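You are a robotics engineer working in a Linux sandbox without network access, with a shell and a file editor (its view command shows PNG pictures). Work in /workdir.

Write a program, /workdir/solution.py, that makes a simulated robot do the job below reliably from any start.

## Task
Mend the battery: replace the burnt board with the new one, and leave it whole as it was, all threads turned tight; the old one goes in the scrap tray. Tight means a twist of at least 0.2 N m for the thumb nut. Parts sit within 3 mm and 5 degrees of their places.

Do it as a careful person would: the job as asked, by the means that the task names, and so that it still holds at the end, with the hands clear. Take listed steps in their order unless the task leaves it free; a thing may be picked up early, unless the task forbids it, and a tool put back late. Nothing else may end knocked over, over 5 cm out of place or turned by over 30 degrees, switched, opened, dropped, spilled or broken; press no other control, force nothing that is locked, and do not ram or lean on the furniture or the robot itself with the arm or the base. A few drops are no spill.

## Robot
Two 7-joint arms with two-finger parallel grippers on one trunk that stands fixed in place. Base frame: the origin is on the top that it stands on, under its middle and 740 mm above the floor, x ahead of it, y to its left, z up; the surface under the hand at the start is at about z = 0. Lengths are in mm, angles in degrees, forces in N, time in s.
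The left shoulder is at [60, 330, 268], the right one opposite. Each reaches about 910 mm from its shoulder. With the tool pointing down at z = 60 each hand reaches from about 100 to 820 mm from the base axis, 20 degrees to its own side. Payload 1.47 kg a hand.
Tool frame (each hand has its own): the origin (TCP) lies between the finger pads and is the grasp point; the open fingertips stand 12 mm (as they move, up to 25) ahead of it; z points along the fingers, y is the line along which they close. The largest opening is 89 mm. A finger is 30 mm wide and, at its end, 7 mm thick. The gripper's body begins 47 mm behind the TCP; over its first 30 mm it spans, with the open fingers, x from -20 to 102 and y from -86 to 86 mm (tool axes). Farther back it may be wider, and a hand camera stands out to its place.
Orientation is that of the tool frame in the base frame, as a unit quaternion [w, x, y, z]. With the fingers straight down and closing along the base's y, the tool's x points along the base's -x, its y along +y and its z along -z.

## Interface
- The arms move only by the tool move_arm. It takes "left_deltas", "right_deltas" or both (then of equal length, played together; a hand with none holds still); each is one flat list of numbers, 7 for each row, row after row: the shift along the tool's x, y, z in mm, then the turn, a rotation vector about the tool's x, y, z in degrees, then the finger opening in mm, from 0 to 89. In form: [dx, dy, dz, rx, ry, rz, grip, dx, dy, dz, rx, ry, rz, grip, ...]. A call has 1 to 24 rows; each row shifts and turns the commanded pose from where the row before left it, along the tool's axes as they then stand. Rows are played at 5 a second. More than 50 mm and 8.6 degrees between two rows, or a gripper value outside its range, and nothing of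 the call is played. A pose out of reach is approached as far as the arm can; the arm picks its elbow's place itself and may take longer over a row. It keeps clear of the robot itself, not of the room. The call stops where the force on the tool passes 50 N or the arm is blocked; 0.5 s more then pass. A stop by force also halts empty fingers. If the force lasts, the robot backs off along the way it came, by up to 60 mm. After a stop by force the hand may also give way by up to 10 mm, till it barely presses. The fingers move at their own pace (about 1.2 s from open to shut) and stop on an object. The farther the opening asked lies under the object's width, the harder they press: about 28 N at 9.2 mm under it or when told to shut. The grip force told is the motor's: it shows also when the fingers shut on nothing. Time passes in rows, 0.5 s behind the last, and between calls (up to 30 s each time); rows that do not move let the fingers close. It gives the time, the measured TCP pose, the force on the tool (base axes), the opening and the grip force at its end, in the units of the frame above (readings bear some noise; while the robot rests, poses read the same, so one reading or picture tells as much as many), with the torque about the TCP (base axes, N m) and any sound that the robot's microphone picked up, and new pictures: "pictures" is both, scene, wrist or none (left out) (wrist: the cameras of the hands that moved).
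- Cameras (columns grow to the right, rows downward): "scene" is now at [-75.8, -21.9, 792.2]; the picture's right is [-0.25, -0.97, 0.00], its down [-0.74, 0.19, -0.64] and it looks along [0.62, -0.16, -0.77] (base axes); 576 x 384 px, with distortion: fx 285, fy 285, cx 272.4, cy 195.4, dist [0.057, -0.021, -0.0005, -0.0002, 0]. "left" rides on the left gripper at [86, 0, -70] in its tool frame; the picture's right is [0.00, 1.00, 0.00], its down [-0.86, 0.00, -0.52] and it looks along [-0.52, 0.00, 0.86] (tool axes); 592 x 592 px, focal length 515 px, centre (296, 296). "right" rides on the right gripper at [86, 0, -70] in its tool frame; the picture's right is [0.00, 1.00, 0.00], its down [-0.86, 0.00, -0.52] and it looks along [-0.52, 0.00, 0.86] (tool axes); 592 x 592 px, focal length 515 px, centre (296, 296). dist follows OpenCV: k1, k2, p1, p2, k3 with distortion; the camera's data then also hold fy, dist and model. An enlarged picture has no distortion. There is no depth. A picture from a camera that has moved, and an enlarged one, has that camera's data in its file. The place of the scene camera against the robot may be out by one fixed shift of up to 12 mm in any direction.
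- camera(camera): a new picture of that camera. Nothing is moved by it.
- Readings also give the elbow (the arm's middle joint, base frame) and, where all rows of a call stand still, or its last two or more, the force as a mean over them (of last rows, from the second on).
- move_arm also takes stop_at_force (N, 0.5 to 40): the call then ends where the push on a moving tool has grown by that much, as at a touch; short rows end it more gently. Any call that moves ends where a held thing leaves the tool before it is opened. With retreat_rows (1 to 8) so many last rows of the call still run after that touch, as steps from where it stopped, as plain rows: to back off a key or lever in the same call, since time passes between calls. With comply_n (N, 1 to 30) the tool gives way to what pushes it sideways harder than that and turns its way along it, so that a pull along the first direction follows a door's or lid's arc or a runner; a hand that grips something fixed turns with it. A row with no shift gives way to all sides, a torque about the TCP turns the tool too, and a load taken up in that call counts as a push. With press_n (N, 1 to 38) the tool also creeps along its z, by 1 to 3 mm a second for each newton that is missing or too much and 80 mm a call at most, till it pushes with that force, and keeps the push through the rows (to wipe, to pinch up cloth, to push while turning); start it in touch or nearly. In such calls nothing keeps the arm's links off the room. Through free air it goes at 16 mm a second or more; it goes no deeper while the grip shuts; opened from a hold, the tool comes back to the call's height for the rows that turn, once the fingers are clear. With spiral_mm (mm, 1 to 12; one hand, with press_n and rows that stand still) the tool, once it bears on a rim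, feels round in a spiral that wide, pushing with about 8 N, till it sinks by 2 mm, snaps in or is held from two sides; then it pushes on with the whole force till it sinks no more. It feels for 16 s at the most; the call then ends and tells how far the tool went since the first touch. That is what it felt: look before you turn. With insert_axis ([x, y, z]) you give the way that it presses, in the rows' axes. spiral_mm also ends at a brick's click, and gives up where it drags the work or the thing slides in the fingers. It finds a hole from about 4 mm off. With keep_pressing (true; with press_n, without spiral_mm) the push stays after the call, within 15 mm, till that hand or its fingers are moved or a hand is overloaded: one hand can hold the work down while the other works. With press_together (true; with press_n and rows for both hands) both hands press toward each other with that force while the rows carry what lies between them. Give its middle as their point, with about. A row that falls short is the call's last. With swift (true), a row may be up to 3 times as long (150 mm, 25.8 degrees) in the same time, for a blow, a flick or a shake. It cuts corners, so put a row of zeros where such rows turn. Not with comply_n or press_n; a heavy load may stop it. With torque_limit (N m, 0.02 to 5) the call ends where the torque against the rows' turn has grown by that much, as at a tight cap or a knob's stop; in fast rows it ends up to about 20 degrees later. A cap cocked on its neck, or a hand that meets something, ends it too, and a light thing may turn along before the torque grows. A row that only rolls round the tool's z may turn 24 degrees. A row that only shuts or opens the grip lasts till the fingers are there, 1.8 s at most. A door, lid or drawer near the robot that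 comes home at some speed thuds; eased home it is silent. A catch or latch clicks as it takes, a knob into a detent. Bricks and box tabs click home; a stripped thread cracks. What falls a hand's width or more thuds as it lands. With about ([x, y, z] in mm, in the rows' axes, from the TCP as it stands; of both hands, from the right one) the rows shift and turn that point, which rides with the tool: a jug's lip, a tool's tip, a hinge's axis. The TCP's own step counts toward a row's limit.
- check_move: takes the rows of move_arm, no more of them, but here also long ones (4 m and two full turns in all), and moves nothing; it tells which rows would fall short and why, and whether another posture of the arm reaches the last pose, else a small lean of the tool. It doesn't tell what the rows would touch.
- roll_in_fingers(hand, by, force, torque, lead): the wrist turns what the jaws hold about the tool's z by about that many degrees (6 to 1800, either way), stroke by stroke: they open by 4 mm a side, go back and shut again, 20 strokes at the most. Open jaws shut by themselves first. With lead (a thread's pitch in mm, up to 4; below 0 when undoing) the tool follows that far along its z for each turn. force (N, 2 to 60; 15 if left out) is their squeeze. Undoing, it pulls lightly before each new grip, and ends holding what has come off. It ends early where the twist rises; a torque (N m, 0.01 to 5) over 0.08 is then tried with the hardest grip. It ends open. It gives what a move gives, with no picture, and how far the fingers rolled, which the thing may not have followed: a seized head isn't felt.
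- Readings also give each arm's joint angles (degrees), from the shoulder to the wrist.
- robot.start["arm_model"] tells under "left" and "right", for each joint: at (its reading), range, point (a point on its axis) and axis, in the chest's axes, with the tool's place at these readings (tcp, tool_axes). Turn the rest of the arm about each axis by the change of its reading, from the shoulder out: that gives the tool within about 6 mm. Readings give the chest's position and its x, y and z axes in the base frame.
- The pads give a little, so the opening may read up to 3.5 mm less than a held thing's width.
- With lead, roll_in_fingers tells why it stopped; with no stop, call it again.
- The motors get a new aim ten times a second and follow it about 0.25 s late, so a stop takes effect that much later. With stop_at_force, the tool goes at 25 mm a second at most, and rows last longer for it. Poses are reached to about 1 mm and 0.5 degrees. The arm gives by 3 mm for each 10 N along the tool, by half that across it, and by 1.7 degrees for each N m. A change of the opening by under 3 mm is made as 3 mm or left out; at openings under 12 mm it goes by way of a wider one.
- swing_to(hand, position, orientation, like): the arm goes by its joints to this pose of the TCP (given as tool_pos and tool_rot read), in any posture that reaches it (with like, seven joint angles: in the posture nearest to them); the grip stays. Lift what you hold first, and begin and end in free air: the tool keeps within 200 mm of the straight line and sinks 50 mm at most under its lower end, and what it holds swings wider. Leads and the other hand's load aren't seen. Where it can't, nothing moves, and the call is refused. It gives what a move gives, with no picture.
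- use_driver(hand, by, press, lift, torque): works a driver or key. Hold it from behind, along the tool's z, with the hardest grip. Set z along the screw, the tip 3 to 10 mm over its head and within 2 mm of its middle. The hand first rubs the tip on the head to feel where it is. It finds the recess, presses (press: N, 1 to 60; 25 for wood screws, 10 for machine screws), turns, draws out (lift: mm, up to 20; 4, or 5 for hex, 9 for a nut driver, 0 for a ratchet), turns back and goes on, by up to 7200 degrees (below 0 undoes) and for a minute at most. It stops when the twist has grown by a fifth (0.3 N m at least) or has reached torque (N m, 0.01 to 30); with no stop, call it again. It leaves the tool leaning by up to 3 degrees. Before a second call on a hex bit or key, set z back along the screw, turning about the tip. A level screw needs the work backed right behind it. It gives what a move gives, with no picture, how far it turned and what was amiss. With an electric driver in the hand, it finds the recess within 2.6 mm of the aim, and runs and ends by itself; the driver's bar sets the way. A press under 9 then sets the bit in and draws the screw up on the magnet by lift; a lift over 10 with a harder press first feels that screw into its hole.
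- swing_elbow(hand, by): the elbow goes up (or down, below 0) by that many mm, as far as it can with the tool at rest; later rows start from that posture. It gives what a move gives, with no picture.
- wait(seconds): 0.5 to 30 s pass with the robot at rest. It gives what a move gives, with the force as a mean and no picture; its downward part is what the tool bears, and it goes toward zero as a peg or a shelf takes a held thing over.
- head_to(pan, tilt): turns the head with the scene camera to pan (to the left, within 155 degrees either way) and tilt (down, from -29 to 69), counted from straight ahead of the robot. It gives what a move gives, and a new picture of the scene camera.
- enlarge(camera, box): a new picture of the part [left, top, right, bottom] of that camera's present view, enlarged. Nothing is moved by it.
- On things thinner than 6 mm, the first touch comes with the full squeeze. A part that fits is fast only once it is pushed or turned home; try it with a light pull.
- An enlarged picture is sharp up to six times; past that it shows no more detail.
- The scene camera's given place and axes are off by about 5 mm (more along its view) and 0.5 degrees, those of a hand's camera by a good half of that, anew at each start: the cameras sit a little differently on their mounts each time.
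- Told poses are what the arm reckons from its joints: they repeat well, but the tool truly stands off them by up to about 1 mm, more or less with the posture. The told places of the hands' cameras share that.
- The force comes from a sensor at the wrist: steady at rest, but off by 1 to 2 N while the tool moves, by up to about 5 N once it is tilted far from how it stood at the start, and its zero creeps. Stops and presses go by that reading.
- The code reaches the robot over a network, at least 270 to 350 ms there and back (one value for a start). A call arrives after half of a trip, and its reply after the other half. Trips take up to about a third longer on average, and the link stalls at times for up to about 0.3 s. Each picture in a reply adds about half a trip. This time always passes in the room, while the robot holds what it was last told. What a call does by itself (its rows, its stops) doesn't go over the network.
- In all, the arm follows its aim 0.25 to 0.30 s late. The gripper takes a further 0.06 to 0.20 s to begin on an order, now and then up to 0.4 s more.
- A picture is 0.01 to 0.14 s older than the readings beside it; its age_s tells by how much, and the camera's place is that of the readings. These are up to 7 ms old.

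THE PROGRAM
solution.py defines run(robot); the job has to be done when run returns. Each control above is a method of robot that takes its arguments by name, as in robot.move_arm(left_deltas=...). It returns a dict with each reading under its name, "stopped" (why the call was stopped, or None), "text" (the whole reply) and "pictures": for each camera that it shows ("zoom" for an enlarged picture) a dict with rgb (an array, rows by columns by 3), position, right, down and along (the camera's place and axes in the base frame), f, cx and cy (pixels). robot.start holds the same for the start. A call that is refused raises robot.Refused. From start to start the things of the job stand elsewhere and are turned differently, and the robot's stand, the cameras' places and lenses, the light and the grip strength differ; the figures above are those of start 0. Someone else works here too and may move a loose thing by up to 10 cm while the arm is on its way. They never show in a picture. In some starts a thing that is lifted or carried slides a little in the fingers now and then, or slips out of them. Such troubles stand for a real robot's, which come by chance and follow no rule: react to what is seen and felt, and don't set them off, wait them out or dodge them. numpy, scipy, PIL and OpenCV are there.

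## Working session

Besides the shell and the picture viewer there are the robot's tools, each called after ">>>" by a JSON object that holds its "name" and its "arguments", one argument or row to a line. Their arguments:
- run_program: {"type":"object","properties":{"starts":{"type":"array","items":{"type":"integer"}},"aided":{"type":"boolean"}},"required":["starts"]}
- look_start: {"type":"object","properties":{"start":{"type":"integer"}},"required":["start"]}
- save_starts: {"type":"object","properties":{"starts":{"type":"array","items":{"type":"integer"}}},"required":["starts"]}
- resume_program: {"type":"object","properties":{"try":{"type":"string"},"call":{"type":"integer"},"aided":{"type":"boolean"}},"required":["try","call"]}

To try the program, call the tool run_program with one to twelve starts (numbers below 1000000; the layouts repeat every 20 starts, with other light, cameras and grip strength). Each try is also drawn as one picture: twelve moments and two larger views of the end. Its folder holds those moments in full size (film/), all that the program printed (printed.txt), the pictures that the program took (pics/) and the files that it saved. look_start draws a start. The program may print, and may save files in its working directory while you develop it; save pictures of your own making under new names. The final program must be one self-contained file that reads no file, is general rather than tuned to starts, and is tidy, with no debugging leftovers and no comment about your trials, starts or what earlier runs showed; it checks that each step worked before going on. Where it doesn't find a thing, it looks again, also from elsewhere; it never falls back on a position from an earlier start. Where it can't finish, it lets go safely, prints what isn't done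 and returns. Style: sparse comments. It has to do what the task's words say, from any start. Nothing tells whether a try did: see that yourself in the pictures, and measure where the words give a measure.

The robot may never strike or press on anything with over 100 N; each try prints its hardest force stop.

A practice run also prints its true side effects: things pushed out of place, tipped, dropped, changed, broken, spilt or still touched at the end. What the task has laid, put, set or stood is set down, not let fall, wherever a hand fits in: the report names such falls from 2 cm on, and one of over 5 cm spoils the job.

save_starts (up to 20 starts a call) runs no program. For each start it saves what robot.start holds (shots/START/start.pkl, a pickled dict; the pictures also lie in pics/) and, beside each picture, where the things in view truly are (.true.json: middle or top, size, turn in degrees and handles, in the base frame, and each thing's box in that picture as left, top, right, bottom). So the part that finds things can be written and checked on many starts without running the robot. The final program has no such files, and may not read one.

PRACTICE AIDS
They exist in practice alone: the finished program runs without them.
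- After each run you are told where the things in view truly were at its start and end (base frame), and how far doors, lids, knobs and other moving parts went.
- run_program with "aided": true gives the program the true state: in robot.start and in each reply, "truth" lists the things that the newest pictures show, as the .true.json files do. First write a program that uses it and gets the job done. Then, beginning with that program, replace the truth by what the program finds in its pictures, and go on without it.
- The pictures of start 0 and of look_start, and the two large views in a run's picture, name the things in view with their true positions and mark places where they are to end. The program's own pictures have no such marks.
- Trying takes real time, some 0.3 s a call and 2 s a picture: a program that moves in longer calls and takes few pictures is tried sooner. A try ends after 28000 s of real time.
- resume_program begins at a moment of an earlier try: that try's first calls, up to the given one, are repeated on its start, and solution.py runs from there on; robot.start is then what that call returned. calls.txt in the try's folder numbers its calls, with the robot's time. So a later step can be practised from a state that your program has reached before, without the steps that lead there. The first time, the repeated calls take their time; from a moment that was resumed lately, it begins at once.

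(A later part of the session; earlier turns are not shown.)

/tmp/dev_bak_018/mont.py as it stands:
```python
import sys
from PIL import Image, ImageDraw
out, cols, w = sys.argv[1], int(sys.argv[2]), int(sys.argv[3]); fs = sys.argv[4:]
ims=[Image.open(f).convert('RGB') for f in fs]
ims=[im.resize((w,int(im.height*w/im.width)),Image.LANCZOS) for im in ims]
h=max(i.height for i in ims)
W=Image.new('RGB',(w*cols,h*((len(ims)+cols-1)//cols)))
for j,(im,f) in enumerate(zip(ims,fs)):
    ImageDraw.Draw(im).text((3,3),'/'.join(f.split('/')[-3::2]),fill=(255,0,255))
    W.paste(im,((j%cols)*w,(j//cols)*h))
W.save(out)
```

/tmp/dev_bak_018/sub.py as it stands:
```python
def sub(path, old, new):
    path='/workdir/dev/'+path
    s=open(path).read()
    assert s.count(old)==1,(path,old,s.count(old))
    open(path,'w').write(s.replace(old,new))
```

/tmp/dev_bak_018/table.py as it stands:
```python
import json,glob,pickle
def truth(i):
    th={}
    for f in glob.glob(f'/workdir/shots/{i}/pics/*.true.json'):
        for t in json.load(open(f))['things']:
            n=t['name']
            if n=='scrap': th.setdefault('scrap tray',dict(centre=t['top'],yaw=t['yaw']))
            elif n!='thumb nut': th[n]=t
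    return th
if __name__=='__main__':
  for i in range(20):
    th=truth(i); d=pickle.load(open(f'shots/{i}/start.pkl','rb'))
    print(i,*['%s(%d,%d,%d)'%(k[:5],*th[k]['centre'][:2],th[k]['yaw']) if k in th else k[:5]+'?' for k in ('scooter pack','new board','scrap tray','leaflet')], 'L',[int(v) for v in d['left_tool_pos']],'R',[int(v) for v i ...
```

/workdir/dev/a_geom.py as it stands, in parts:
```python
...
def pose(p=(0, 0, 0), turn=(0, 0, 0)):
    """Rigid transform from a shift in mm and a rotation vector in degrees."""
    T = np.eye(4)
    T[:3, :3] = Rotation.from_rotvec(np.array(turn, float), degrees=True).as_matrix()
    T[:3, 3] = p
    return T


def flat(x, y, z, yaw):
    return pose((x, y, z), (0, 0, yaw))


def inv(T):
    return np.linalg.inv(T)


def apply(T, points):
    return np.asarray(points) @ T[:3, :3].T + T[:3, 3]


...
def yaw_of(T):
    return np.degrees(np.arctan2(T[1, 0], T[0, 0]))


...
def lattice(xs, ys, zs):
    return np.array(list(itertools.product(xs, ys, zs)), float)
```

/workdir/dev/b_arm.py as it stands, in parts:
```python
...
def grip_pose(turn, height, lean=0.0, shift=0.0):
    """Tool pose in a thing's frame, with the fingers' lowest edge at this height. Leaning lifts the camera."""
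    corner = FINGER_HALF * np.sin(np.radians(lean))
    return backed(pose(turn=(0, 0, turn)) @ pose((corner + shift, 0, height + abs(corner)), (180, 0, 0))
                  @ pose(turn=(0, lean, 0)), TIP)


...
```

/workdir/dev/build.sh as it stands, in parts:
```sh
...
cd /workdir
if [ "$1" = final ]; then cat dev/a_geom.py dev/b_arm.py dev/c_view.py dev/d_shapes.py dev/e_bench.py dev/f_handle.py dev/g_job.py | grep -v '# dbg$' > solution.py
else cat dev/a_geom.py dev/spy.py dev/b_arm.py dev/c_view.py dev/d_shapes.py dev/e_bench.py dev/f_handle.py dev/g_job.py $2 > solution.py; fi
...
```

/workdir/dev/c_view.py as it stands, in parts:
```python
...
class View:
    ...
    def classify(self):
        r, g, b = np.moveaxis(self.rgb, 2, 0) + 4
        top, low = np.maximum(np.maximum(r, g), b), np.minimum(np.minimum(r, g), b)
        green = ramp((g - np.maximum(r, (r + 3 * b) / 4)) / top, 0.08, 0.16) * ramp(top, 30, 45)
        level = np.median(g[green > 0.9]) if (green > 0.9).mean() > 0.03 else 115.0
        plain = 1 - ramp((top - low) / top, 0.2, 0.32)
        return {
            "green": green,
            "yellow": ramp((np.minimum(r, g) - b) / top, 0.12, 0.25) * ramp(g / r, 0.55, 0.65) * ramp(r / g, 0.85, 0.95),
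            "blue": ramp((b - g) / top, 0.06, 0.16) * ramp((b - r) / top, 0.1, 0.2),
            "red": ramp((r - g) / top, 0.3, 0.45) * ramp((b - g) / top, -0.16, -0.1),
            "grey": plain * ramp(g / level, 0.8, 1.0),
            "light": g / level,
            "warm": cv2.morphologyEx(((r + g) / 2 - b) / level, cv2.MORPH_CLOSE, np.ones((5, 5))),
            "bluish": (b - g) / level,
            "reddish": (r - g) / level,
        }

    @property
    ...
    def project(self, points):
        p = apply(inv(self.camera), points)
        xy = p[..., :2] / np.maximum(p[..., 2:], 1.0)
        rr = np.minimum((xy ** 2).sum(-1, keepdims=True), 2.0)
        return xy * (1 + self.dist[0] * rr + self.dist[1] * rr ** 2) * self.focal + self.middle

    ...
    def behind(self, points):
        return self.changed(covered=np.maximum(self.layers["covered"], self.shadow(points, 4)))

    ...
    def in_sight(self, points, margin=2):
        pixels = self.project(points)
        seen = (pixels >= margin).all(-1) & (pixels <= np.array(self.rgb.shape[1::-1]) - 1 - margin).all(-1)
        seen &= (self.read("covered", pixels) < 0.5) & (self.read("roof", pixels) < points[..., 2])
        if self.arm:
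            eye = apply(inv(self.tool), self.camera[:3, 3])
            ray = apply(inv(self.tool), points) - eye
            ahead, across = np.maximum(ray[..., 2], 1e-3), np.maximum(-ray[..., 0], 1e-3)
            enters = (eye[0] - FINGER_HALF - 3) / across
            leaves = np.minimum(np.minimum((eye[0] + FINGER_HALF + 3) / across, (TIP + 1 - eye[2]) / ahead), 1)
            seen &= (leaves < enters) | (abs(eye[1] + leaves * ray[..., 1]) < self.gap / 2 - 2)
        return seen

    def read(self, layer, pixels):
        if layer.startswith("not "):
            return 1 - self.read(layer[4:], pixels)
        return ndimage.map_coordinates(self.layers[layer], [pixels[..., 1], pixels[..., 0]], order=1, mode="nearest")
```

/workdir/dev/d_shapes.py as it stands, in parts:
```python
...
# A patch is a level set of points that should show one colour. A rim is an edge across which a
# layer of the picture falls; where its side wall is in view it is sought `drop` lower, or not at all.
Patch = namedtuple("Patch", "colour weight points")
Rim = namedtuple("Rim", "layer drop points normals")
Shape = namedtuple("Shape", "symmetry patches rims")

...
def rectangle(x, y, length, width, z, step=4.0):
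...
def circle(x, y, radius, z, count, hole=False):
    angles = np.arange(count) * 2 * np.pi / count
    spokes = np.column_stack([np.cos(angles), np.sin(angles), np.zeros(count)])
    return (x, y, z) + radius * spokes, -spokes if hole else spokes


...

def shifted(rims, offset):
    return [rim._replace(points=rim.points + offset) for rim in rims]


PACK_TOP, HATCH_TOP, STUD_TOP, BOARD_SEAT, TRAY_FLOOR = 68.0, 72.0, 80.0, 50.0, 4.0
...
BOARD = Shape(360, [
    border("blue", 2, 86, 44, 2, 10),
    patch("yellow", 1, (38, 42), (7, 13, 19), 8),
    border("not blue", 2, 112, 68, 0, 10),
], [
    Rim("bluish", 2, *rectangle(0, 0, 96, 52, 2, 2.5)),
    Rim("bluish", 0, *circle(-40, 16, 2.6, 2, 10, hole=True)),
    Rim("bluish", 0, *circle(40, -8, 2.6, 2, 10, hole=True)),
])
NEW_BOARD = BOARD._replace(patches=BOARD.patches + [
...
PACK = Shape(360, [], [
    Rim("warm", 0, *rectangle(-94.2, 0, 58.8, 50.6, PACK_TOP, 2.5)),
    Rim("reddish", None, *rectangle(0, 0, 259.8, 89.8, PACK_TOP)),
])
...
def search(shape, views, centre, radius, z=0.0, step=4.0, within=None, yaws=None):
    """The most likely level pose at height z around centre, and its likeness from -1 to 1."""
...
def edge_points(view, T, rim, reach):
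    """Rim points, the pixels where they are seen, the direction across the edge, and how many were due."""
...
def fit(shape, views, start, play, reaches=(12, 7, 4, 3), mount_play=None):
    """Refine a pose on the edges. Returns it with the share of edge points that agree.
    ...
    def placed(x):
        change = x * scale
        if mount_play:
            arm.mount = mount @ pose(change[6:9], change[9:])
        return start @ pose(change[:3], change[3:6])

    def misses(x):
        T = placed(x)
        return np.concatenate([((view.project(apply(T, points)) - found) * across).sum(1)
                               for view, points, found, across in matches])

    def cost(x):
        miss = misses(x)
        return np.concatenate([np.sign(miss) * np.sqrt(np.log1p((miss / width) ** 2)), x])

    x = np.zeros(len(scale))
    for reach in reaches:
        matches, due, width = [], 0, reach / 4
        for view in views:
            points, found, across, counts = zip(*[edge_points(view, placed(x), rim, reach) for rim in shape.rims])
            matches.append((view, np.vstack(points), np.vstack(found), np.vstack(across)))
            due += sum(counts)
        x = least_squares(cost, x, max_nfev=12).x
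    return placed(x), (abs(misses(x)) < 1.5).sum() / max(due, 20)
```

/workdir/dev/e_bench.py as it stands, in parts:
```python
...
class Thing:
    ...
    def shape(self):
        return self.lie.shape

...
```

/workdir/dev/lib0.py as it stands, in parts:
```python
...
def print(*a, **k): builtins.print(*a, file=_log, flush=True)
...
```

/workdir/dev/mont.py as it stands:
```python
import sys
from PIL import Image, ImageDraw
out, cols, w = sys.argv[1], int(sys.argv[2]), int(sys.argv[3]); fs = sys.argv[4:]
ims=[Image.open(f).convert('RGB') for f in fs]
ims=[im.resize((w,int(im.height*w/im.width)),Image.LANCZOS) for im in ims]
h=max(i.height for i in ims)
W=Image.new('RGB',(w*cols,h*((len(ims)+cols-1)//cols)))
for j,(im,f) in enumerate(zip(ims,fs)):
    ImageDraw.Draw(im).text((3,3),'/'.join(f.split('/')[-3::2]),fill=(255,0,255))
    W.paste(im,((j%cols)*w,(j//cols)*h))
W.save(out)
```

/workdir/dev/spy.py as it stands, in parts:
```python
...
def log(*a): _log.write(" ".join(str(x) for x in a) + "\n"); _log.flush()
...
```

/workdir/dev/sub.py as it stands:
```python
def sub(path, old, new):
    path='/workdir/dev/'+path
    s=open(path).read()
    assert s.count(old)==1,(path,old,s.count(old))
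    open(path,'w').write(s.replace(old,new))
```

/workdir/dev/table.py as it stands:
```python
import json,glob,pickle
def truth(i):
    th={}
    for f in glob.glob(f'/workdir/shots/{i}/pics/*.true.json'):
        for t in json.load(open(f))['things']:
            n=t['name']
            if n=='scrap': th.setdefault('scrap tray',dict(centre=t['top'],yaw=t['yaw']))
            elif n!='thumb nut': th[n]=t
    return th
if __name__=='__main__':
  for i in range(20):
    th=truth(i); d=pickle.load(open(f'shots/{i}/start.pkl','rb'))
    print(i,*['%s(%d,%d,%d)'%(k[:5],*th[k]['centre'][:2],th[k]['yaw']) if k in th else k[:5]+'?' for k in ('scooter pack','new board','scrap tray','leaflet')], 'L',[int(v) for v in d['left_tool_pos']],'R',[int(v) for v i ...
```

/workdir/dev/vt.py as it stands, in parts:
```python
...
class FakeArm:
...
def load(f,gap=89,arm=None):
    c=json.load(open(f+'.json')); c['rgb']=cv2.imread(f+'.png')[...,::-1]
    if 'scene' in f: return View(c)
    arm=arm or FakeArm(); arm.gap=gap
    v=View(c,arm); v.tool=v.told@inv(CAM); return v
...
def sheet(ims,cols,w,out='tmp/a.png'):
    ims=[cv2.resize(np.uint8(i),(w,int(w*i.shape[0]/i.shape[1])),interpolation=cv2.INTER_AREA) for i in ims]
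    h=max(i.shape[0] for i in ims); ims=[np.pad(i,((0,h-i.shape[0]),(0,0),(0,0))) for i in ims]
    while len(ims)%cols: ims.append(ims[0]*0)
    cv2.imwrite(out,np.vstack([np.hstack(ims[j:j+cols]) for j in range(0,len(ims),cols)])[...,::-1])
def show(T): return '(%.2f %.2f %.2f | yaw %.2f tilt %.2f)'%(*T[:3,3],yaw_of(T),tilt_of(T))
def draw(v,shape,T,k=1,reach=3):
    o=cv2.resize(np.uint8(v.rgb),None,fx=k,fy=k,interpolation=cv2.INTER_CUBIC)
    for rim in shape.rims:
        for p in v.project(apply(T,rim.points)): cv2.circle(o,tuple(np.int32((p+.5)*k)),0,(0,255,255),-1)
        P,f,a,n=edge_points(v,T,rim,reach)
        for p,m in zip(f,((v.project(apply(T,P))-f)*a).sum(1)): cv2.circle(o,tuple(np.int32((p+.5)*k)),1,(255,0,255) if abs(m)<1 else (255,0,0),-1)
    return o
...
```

```bash
cd /workdir; cp -r dev /tmp/dev_bak_021; cd dev; python3 - <<'E'
from sub import sub
sub('c_view.py','''            "reddish": (r - g) / level,
''','''            "reddish": (r - g) / level,
            "slate": -(abs(r - g) + g / 2) / level,
''')
sub('d_shapes.py','''# layer of the picture falls; where its side wall is in view it is sought `drop` lower, or not at all.
''','''# layer of the picture falls; where its side wall is in view it is sought `drop` lower, or not at all.
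# Bumps are parts that stand up and may hide a rim.
''')
sub('d_shapes.py','''Shape = namedtuple("Shape", "symmetry patches rims")''','''Shape = namedtuple("Shape", "symmetry patches rims bumps", defaults=[()])''')
sub('d_shapes.py','''    Rim("bluish", 0, *circle(40, -8, 2.6, 2, 10, hole=True)),
])''','''    Rim("bluish", 0, *circle(40, -8, 2.6, 2, 10, hole=True)),
], [lattice((-15, 15), (-9, 9), (2, 16)), lattice((35, 45), (3, 25), (2, 9))])''')
sub('d_shapes.py','''    Rim("reddish", None, *rectangle(0, 0, 259.8, 89.8, PACK_TOP)),''','''    Rim("slate", None, *rectangle(0, 0, 259.8, 89.8, PACK_TOP)),''')
sub('d_shapes.py','''        for view in views:
            points, found, across, counts = zip(*[edge_points(view, placed(x), rim, reach) for rim in shape.rims])
''','''        T = placed(x)
        for view in views:
            for bump in shape.bumps:
                view = view.behind(apply(T, bump))
            points, found, across, counts = zip(*[edge_points(view, T, rim, reach) for rim in shape.rims])
''')
sub('d_shapes.py','''def shifted(rims, offset):''','''def turned(shape, T):
    """The rims and bumps of a shape, turned by T."""
    rims = [rim._replace(points=apply(T, rim.points), normals=apply(T, rim.normals)) for rim in shape.rims]
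    return Shape(0, [], rims, [apply(T, bump) for bump in shape.bumps])


def shifted(rims, offset):''')
E
cd ..; cat > tmp/t1.py <<'E'
exec(open('dev/vt.py').read())
IN_FINGERS = (4, 1, 3, 1, 5, 1)
arm=FakeArm(); arm.mount=pose((0.64,0.38,-5.7),(0.2,-0.16,-0.1))
import re
def mount(run,side):
    for l in open(f'runs/{run}/log.txt'):
        m=re.search(r'calibrated %s \((.*?)\|(.*?) .*?\[(.*?)\] \[(.*?)\]'%side,l)
        if m: return pose([float(x) for x in m[3].split()],[float(x) for x in m[4].split()]), flat(*[float(x) for x in m[1].split()],float(m[2]))
ims=[]
arm.mount,_=mount('021_start112','left')
v=load('runs/021_start112/pics/243_left',29.9,arm)
from importlib import reload
g=grip_pose(270,4,25); frame=flat(0,0,0,yaw_of(g))
for shp in (BOARD._replace(bumps=()),BOARD):
  for slide in ((0, 0, 0), (4, 0, 0), (-4, 0, 0), (0, 0, -4), (0, -8, 0), (0, 8, 0)):
    start = v.tool @ pose((slide[0], 0, -slide[2])) @ inv(g) @ frame @ pose(turn=(0, slide[1], 0))
    T,a=fit(turned(shp,inv(frame)),[v],start,IN_FINGERS,(16,10,6,4,3)); print(slide,show(T@inv(frame)),a)
  ims.append(draw(v,BOARD,T@inv(frame)))
arm=FakeArm(); arm.mount,P=mount('021_start107','right')
for f in ('410','412','528'):
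  v=load(f'runs/021_start107/pics/{f}_right',25.2,arm)
  for layer in ('reddish','slate'):
    shp=PACK._replace(rims=[PACK.rims[0],PACK.rims[1]._replace(layer=layer)])
    T,a=fit(shp,[v],P,(0.7, 0.7, 0.2, 0.05, 0.05, 0.3), (7, 4, 3)); print(f,layer,show(T),a)
  ims.append(draw(v,shp,T))
sheet(ims,3,592)
E
python3 tmp/t1.py
```

```text
(0, 0, 0) (267.73 -69.35 123.44 | yaw 91.13 tilt 50.74) 0.1346153846153846
(4, 0, 0) (272.38 -68.57 116.38 | yaw 90.14 tilt 52.98) 0.6666666666666666
(-4, 0, 0) (266.69 -69.60 122.83 | yaw 91.17 tilt 50.19) 0.1509433962264151
(0, 0, -4) (265.81 -69.74 122.17 | yaw 91.09 tilt 49.11) 0.16981132075471697
(0, -8, 0) (266.86 -68.97 122.34 | yaw 91.16 tilt 44.08) 0.17307692307692307
(0, 8, 0) (268.67 -69.72 124.34 | yaw 91.10 tilt 57.56) 0.16981132075471697
(0, 0, 0) (267.73 -69.35 123.44 | yaw 91.13 tilt 50.74) 0.1346153846153846
(4, 0, 0) (272.38 -68.57 116.38 | yaw 90.14 tilt 52.98) 0.6666666666666666
(-4, 0, 0) (266.69 -69.60 122.83 | yaw 91.17 tilt 50.19) 0.1509433962264151
(0, 0, -4) (265.81 -69.74 122.17 | yaw 91.09 tilt 49.11) 0.16981132075471697
(0, -8, 0) (266.86 -68.97 122.34 | yaw 91.16 tilt 44.08) 0.17307692307692307
(0, 8, 0) (268.67 -69.72 124.34 | yaw 91.10 tilt 57.56) 0.16981132075471697
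410 reddish (259.45 -93.76 0.05 | yaw -89.99 tilt 0.01) 0.9038461538461539
410 slate (259.52 -91.17 -0.03 | yaw -90.01 tilt 0.00) 1.0
412 reddish (260.00 -91.30 -0.00 | yaw -90.04 tilt 0.00) 0.35
412 slate (260.00 -91.31 0.00 | yaw -90.04 tilt 0.00) 0.35
528 reddish (259.40 -91.07 0.47 | yaw -90.03 tilt 0.03) 1.0
528 slate (259.39 -91.08 0.50 | yaw -90.03 tilt 0.03) 0.9827586206896551
```

View /workdir/tmp/a.png

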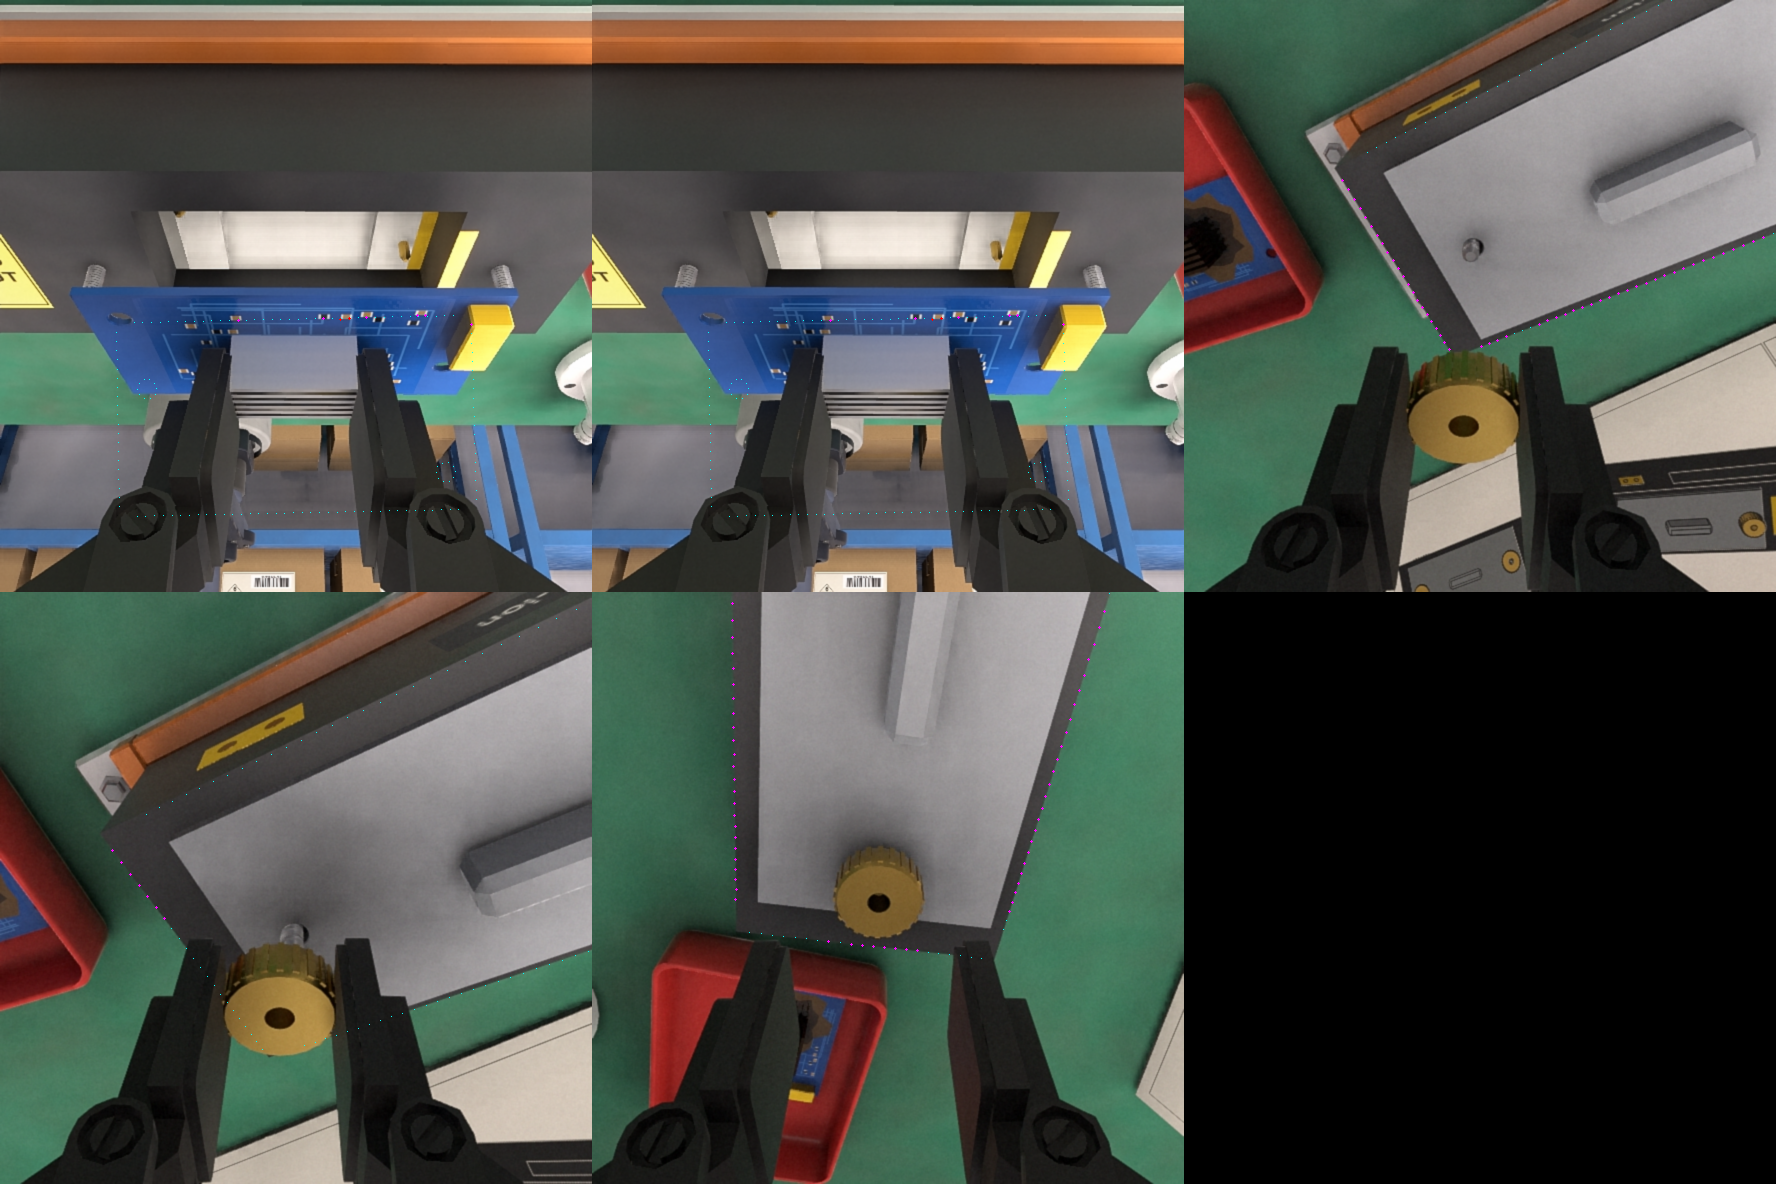

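```bash
cd /workdir; sed -i 's/g=grip_pose(270,4,25)/g=grip_pose(90,4,-25)/' tmp/t1.py; python3 tmp/t1.py | head -12; python3 - <<'E'
import cv2
a=cv2.imread('/workdir/tmp/a.png'); cv2.imwrite('/workdir/tmp/a.png',cv2.resize(a[250:450,:1184],None,fx=1.5,fy=1.5))
E
```

```text
(0, 0, 0) (286.60 -69.26 112.32 | yaw -90.34 tilt 0.64) 0.726027397260274
(4, 0, 0) (286.62 -69.26 112.30 | yaw -90.36 tilt 0.71) 0.726027397260274
(-4, 0, 0) (285.73 -69.53 116.15 | yaw -89.37 tilt 9.91) 0.7142857142857143
(0, 0, -4) (286.59 -69.24 112.26 | yaw -90.38 tilt 0.75) 0.726027397260274
(0, -8, 0) (286.64 -69.25 112.21 | yaw -90.43 tilt 0.93) 0.726027397260274
(0, 8, 0) (285.72 -69.53 116.15 | yaw -89.38 tilt 9.92) 0.7142857142857143
(0, 0, 0) (286.60 -69.26 112.32 | yaw -90.34 tilt 0.64) 0.9464285714285714
(4, 0, 0) (286.62 -69.26 112.28 | yaw -90.37 tilt 0.74) 0.9464285714285714
(-4, 0, 0) (286.58 -69.25 112.36 | yaw -90.30 tilt 0.53) 0.9464285714285714
(0, 0, -4) (286.59 -69.24 112.26 | yaw -90.39 tilt 0.75) 0.9464285714285714
(0, -8, 0) (286.64 -69.25 112.21 | yaw -90.43 tilt 0.93) 0.9464285714285714
(0, 8, 0) (286.54 -69.25 112.47 | yaw -90.20 tilt 0.32) 0.9464285714285714
```

View /workdir/tmp/a.png

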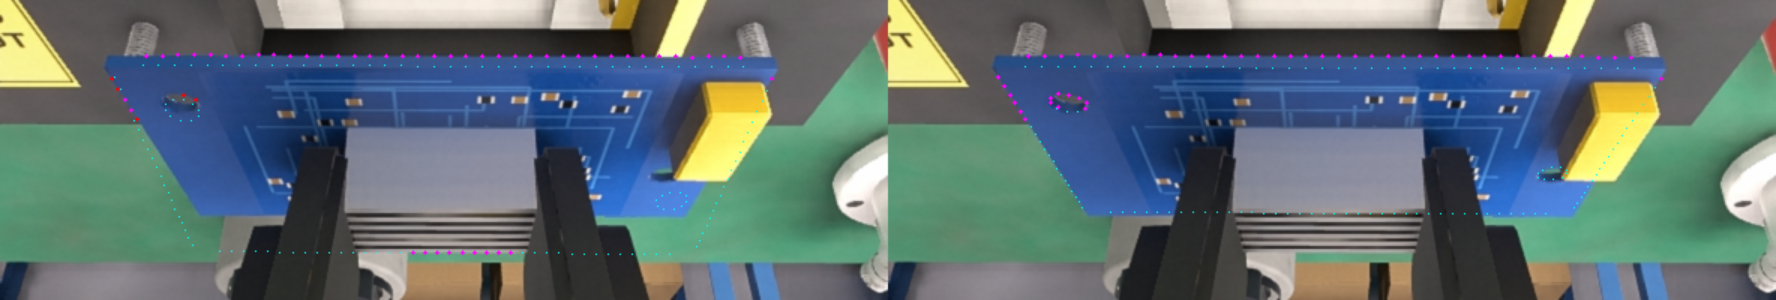

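```bash
cd /workdir; cat > tmp/t2.py <<'E'
exec(open('dev/vt.py').read())
import re
def mount(run,side):
    for l in open(f'runs/{run}/log.txt'):
        m=re.search(r'calibrated %s \((.*?)\|(.*?) .*?\[(.*?)\] \[(.*?)\]'%side,l)
        if m: return pose([float(x) for x in m[3].split()],[float(x) for x in m[4].split()]), flat(*[float(x) for x in m[1].split()],float(m[2]))
ims=[]
for run,f,gap in (('021_start112','243_left',29.9),('021_start112','234_left',60),('021_start107','410_right',25.2),('021_start107','318_right',12),('021_start107','064_right',89),('021_start107','201_left',18)):
    arm=FakeArm(); arm.mount,_=mount(run,f[4:])
    v=load(f'runs/{run}/pics/{f}',gap,arm)
    ys,zs=np.meshgrid(np.arange(-100,100,.25),np.arange(40,-60,-.25))
    P=apply(v.tool,np.stack([np.full_like(ys,18),ys,zs],-1)); px=v.project(P).astype('f4')
    o=cv2.remap(np.uint8(np.clip(v.rgb*1.5,0,255)),px[...,0],px[...,1],cv2.INTER_LINEAR)
    for s in (-1,1):
        for z in np.arange(25,-60,-1.):
            cv2.circle(o,(int((s*(gap/2+11+0.5*(25-z))+100)*4),int((40-z)*4)),1,(255,0,255),-1)
    ims.append(o)
sheet(ims,2,800)
E
python3 tmp/t2.py
```

```text
(no output)
```

View /workdir/tmp/a.png

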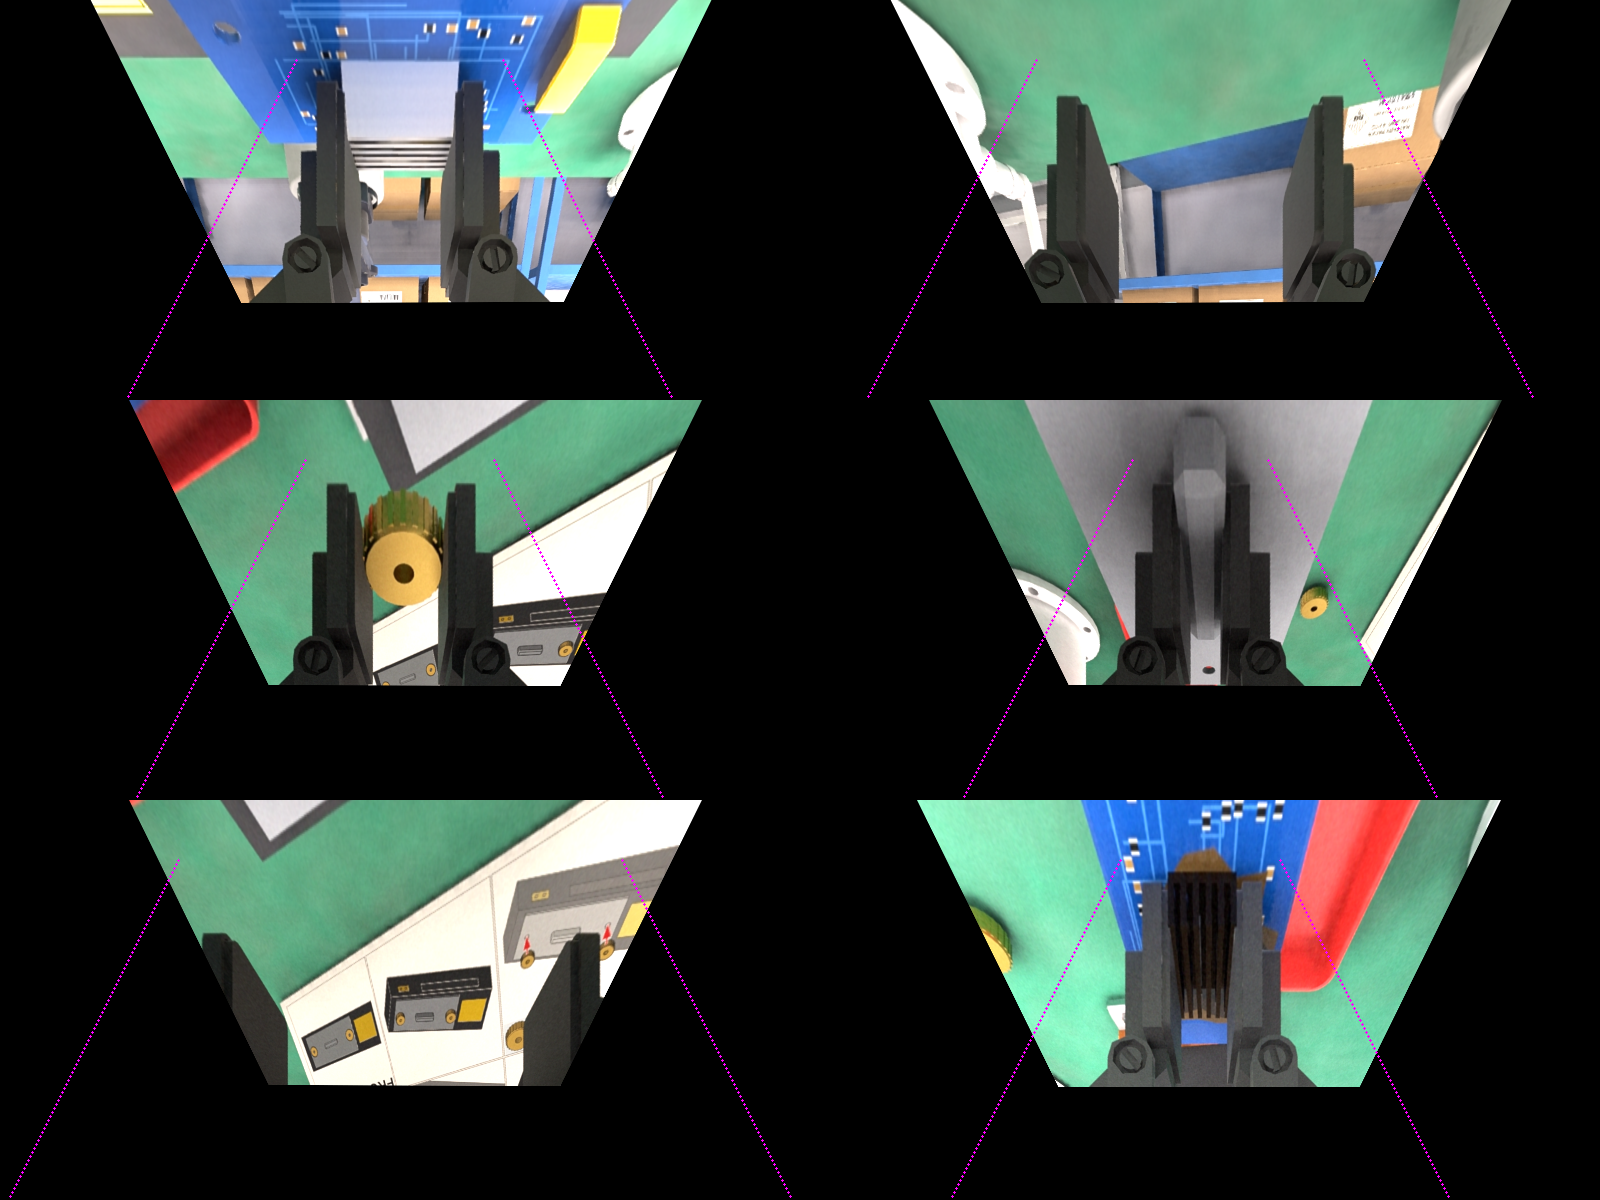

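```bash
cd /workdir/dev; python3 - <<'E'
from sub import sub
sub('c_view.py','''            seen &= (leaves < enters) | (abs(eye[1] + leaves * ray[..., 1]) < self.gap / 2 - 2)
''','''            between = abs(eye[1] + leaves * ray[..., 1]) < self.gap / 2 - 2
            beside = abs(eye[1] + enters * ray[..., 1]) > self.gap / 2 + 17 - 0.3 * (eye[2] + enters * ahead)
            seen &= (leaves < enters) | between | beside
''')
E
cd ..; python3 tmp/t1.py
```

```text
(0, 0, 0) (286.61 -69.28 112.78 | yaw -89.76 tilt 0.53) 0.7181818181818181
(4, 0, 0) (286.60 -69.28 112.78 | yaw -89.76 tilt 0.54) 0.7181818181818181
(-4, 0, 0) (286.60 -69.28 112.78 | yaw -89.76 tilt 0.53) 0.7181818181818181
(0, 0, -4) (286.60 -69.28 112.78 | yaw -89.76 tilt 0.53) 0.7181818181818181
(0, -8, 0) (286.62 -69.29 112.79 | yaw -89.77 tilt 0.52) 0.7181818181818181
(0, 8, 0) (286.60 -69.28 112.78 | yaw -89.76 tilt 0.54) 0.7181818181818181
(0, 0, 0) (286.54 -69.27 112.78 | yaw -89.74 tilt 0.61) 0.9594594594594594
(4, 0, 0) (286.55 -69.27 112.78 | yaw -89.75 tilt 0.60) 0.9594594594594594
(-4, 0, 0) (286.52 -69.26 112.77 | yaw -89.73 tilt 0.63) 0.9594594594594594
(0, 0, -4) (286.52 -69.26 112.77 | yaw -89.73 tilt 0.63) 0.9594594594594594
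(0, -8, 0) (286.56 -69.27 112.78 | yaw -89.75 tilt 0.58) 0.9594594594594594
(0, 8, 0) (286.51 -69.25 112.77 | yaw -89.73 tilt 0.64) 0.9594594594594594
410 reddish (259.45 -93.76 0.05 | yaw -89.99 tilt 0.01) 0.9038461538461539
410 slate (259.52 -91.17 -0.03 | yaw -90.01 tilt 0.00) 1.0
412 reddish (259.78 -91.34 -0.02 | yaw -90.06 tilt 0.00) 0.76
412 slate (259.79 -91.33 -0.02 | yaw -90.05 tilt 0.00) 0.76
528 reddish (259.40 -91.07 0.47 | yaw -90.02 tilt 0.03) 0.9836065573770492
528 slate (259.38 -91.08 0.50 | yaw -90.02 tilt 0.03) 0.9672131147540983
```

```bash
cd /workdir; cp solution.py /tmp/sol_021.py; python3 dev/table.py 2>/dev/null | head -30; cat > solution.py <<'E'
def run(robot):
    robot.head_to(pan=80.0, tilt=25.0)
    robot.head_to(pan=-80.0, tilt=25.0)
E
```

```text
0 scoot(540,-40,0) new b(386,-210,16) scrap(873,-109,27) leafl(661,206,-16) L [383, 75, 374] R [340, -193, 338] -141 -138
1 scoot(160,10,-90) new b(249,224,-23) scrap(226,-312,-69) leafl(458,0,-83) L [380, 92, 331] R [381, -260, 337] -143 -139
2 scoot(260,-40,-90) new b(170,247,87) scrap(327,-346,-123) leafl(555,-210,-84) L [317, 40, 376] R [439, -340, 272] -133 -154
3 scoot(260,-40,-90) new b(197,228,42) scrap(223,-388,-104) leafl(554,-131,-102) L [381, 88, 342] R [461, -312, 270] -140 -155
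4 scoot(260,10,-90) new b(43,207,-151) scrap(268,-262,-79) leafl(565,-12,-78) L [450, 106, 279] R [423, -185, 270] -150 -139
5 scoot(540,-40,0) new b(282,-103,54) scrap(875,-126,-29) leafl(679,201,17) L [453, 88, 270] R [352, -170, 368] -149 -138
6 scoot(560,40,180) new b(835,110,108) scrap(250,99,-146) leafl(604,-224,-160) L [460, 297, 290] R [370, -129, 329] -153 -149
7 scoot(260,-90,-90) new b(197,135,133) scrap(214,-356,-96) leafl(509,-139,-82) L [389, -43, 284] R [445, -493, 352] -131 148
8 scoot(260,-40,-90) new b(276,194,-26) scrap(252,-303,-108) leafl(518,-229,-79) L [378, 100, 303] R [332, -206, 369] -141 -137
9 scoot(540,-40,0) new b(242,-164,-152) scrap(806,-163,32) leafl? L [377, 101, 339] R [390, -247, 342] -142 -139
10 scoot(540,-40,0) new b(271,-40,-142) scrap(872,-102,-4) leafl(563,204,14) L [359, 154, 322] R [427, -177, 284] -144 -139
11 scoot(260,260,-90) new b? scrap(164,-11,-116) leafl(512,282,-92) L [407, 517, 312] R [384, 71, 344] 148 -128
12 scoot(260,-40,-90) new b(49,136,-108) scrap(204,-313,-110) leafl(532,-201,-85) L [385, 65, 301] R [255, -679, 300] -140 111
13 scoot(260,60,-90) new b(241,285,-114) scrap(272,-278,-69) leafl(512,-76,-81) L [359, 153, 370] R [371, -124, 351] -139 -139
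14 scoot(260,60,-90) new b(186,286,72) scrap(250,-250,-82) leafl(515,-17,-105) L [349, 177, 342] R [370, -127, 347] -138 -138
15 scoot(260,-40,-90) new b(157,210,-151) scrap(260,-329,-99) leafl(544,-130,-84) L [387, 59, 326] R [388, -250, 311] -140 -138
16 scoot(540,-40,0) new b(467,-246,-161) scrap(832,-117,-21) leafl(682,213,-21) L [373, 119, 359] R [323, -220, 371] -144 -137
17 scoot(260,-140,-90) new b(204,217,25) scrap? leafl(453,-125,-96) L [462, -17, 286] R [421, -482, 278] -137 144
18 scoot(260,160,-90) new b(224,428,-143) scrap(152,-72,-86) leafl(506,106,-91) L [346, 380, 334] R [463, 7, 308] 154 -138
19 scoot(260,60,-90) new b(246,323,-79) scrap(262,-259,-123) leafl(527,44,-94) L [384, 258, 287] R [382, -84, 317] -133 -141
```

>>> {"name": "run_program", "arguments": {
  "starts": [1,7,11,13,17,18],
  "aided": true
}}

```text
start 1: the program ran to its end; ended at 6 s after 2 calls; force stops 0; side effects: none; picture: runs/022_start1/film.png
truly, at the start (base frame, mm): new board middle [249.0, 224.0, 8.0], turned -23.0 degrees; service hatch middle [160.0, -20.0, 79.0], turned -90.0 degrees; thumb nut middle [160.0, 50.0, 79.0], turned -90.0 degrees; thumb nut middle [160.0, -90.0, 79.0], turned -90.0 degrees; scrap top [226.0, -312.0, 4.0], turned -69.0 degrees; leaflet middle [458.0, 0.0, 133.0], turned -83.0 degrees; scrap tray middle [226.0, -312.0, 15.0], turned -69.0 degrees; scooter pack middle [160.0, 10.0, 44.0], turned -90.0 degrees
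truly, at the end (base frame, mm): leaflet middle [458.0, 0.0, 133.0], turned -83.0 degrees

start 7: the program ran to its end; ended at 6 s after 2 calls; force stops 0; side effects: none; picture: runs/022_start7/film.png
truly, at the start (base frame, mm): new board middle [197.0, 135.0, 8.0], turned 133.0 degrees; service hatch middle [260.0, -120.0, 79.0], turned -90.0 degrees; thumb nut middle [260.0, -50.0, 79.0], turned -90.0 degrees; thumb nut middle [260.0, -190.0, 79.0], turned -90.0 degrees; scrap top [214.0, -356.0, 4.0], turned -96.0 degrees; leaflet middle [509.0, -139.0, 133.0], turned -82.0 degrees; scooter pack middle [260.0, -90.0, 44.0], turned -90.0 degrees; scrap tray middle [214.0, -356.0, 15.0], turned -96.0 degrees
truly, at the end (base frame, mm): leaflet middle [509.0, -139.0, 133.0], turned -82.0 degrees

start 11: the program ran to its end; ended at 6 s after 2 calls; force stops 0; side effects: none; picture: runs/022_start11/film.png
truly, at the start (base frame, mm): service hatch middle [260.0, 230.0, 79.0], turned -90.0 degrees; thumb nut middle [260.0, 300.0, 79.0], turned -90.0 degrees; thumb nut middle [260.0, 160.0, 79.0], turned -90.0 degrees; scrap top [164.0, -11.0, 4.0], turned -116.0 degrees; leaflet middle [512.0, 282.0, 133.0], turned -92.0 degrees; scooter pack middle [260.0, 260.0, 44.0], turned -90.0 degrees; scrap tray middle [164.0, -11.0, 15.0], turned -116.0 degrees
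truly, at the end (base frame, mm): leaflet middle [512.0, 282.0, 133.0], turned -92.0 degrees

start 13: the program ran to its end; ended at 6 s after 2 calls; force stops 0; side effects: none; picture: runs/022_start13/film.png
truly, at the start (base frame, mm): new board middle [241.0, 285.0, 8.0], turned -114.0 degrees; service hatch middle [260.0, 30.0, 79.0], turned -90.0 degrees; thumb nut middle [260.0, 100.0, 79.0], turned -90.0 degrees; thumb nut middle [260.0, -40.0, 79.0], turned -90.0 degrees; scrap top [272.0, -278.0, 4.0], turned -69.0 degrees; leaflet middle [512.0, -76.0, 133.0], turned -81.0 degrees; scooter pack middle [260.0, 60.0, 44.0], turned -90.0 degrees; scrap tray middle [272.0, -278.0, 15.0], turned -69.0 degrees
truly, at the end (base frame, mm): service hatch middle [260.0, 30.0, 79.0], turned -90.0 degrees; leaflet middle [512.0, -76.0, 133.0], turned -81.0 degrees; scooter pack middle [260.0, 60.0, 44.0], turned -90.0 degrees; scrap tray middle [272.0, -278.0, 15.0], turned -69.0 degrees

start 17: the program ran to its end; ended at 6 s after 2 calls; force stops 0; side effects: none; picture: runs/022_start17/film.png
truly, at the start (base frame, mm): new board middle [204.0, 217.0, 8.0], turned 25.0 degrees; service hatch middle [260.0, -170.0, 79.0], turned -90.0 degrees; thumb nut middle [260.0, -100.0, 79.0], turned -90.0 degrees; thumb nut middle [260.0, -240.0, 79.0], turned -90.0 degrees; leaflet middle [453.0, -125.0, 133.0], turned -96.0 degrees; scooter pack middle [260.0, -140.0, 44.0], turned -90.0 degrees
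truly, at the end (base frame, mm): leaflet middle [453.0, -125.0, 133.0], turned -96.0 degrees; scrap tray middle [170.0, -478.0, 15.0], turned -104.0 degrees

start 18: the program ran to its end; ended at 6 s after 2 calls; force stops 0; side effects: none; picture: runs/022_start18/film.png
truly, at the start (base frame, mm): new board middle [224.0, 428.0, 8.0], turned -143.0 degrees; service hatch middle [260.0, 130.0, 79.0], turned -90.0 degrees; thumb nut middle [260.0, 200.0, 79.0], turned -90.0 degrees; thumb nut middle [260.0, 60.0, 79.0], turned -90.0 degrees; scrap top [152.0, -72.0, 4.0], turned -86.0 degrees; leaflet middle [506.0, 106.0, 133.0], turned -91.0 degrees; scooter pack middle [260.0, 160.0, 44.0], turned -90.0 degrees; scrap tray middle [152.0, -72.0, 15.0], turned -86.0 degrees
truly, at the end (base frame, mm): new board middle [224.0, 428.0, 8.0], turned -143.0 degrees; service hatch middle [260.0, 130.0, 79.0], turned -90.0 degrees; leaflet middle [506.0, 106.0, 133.0], turned -91.0 degrees; scooter pack middle [260.0, 160.0, 44.0], turned -90.0 degrees
```

```bash
cd /workdir; cp /tmp/sol_021.py solution.py; python3 dev/mont.py tmp/a.png 4 400 $(for s in 1 7 11 13 17 18; do ls runs/022_start$s/pics/00[12]_scene.png; done)
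```

```text
(no output)
```

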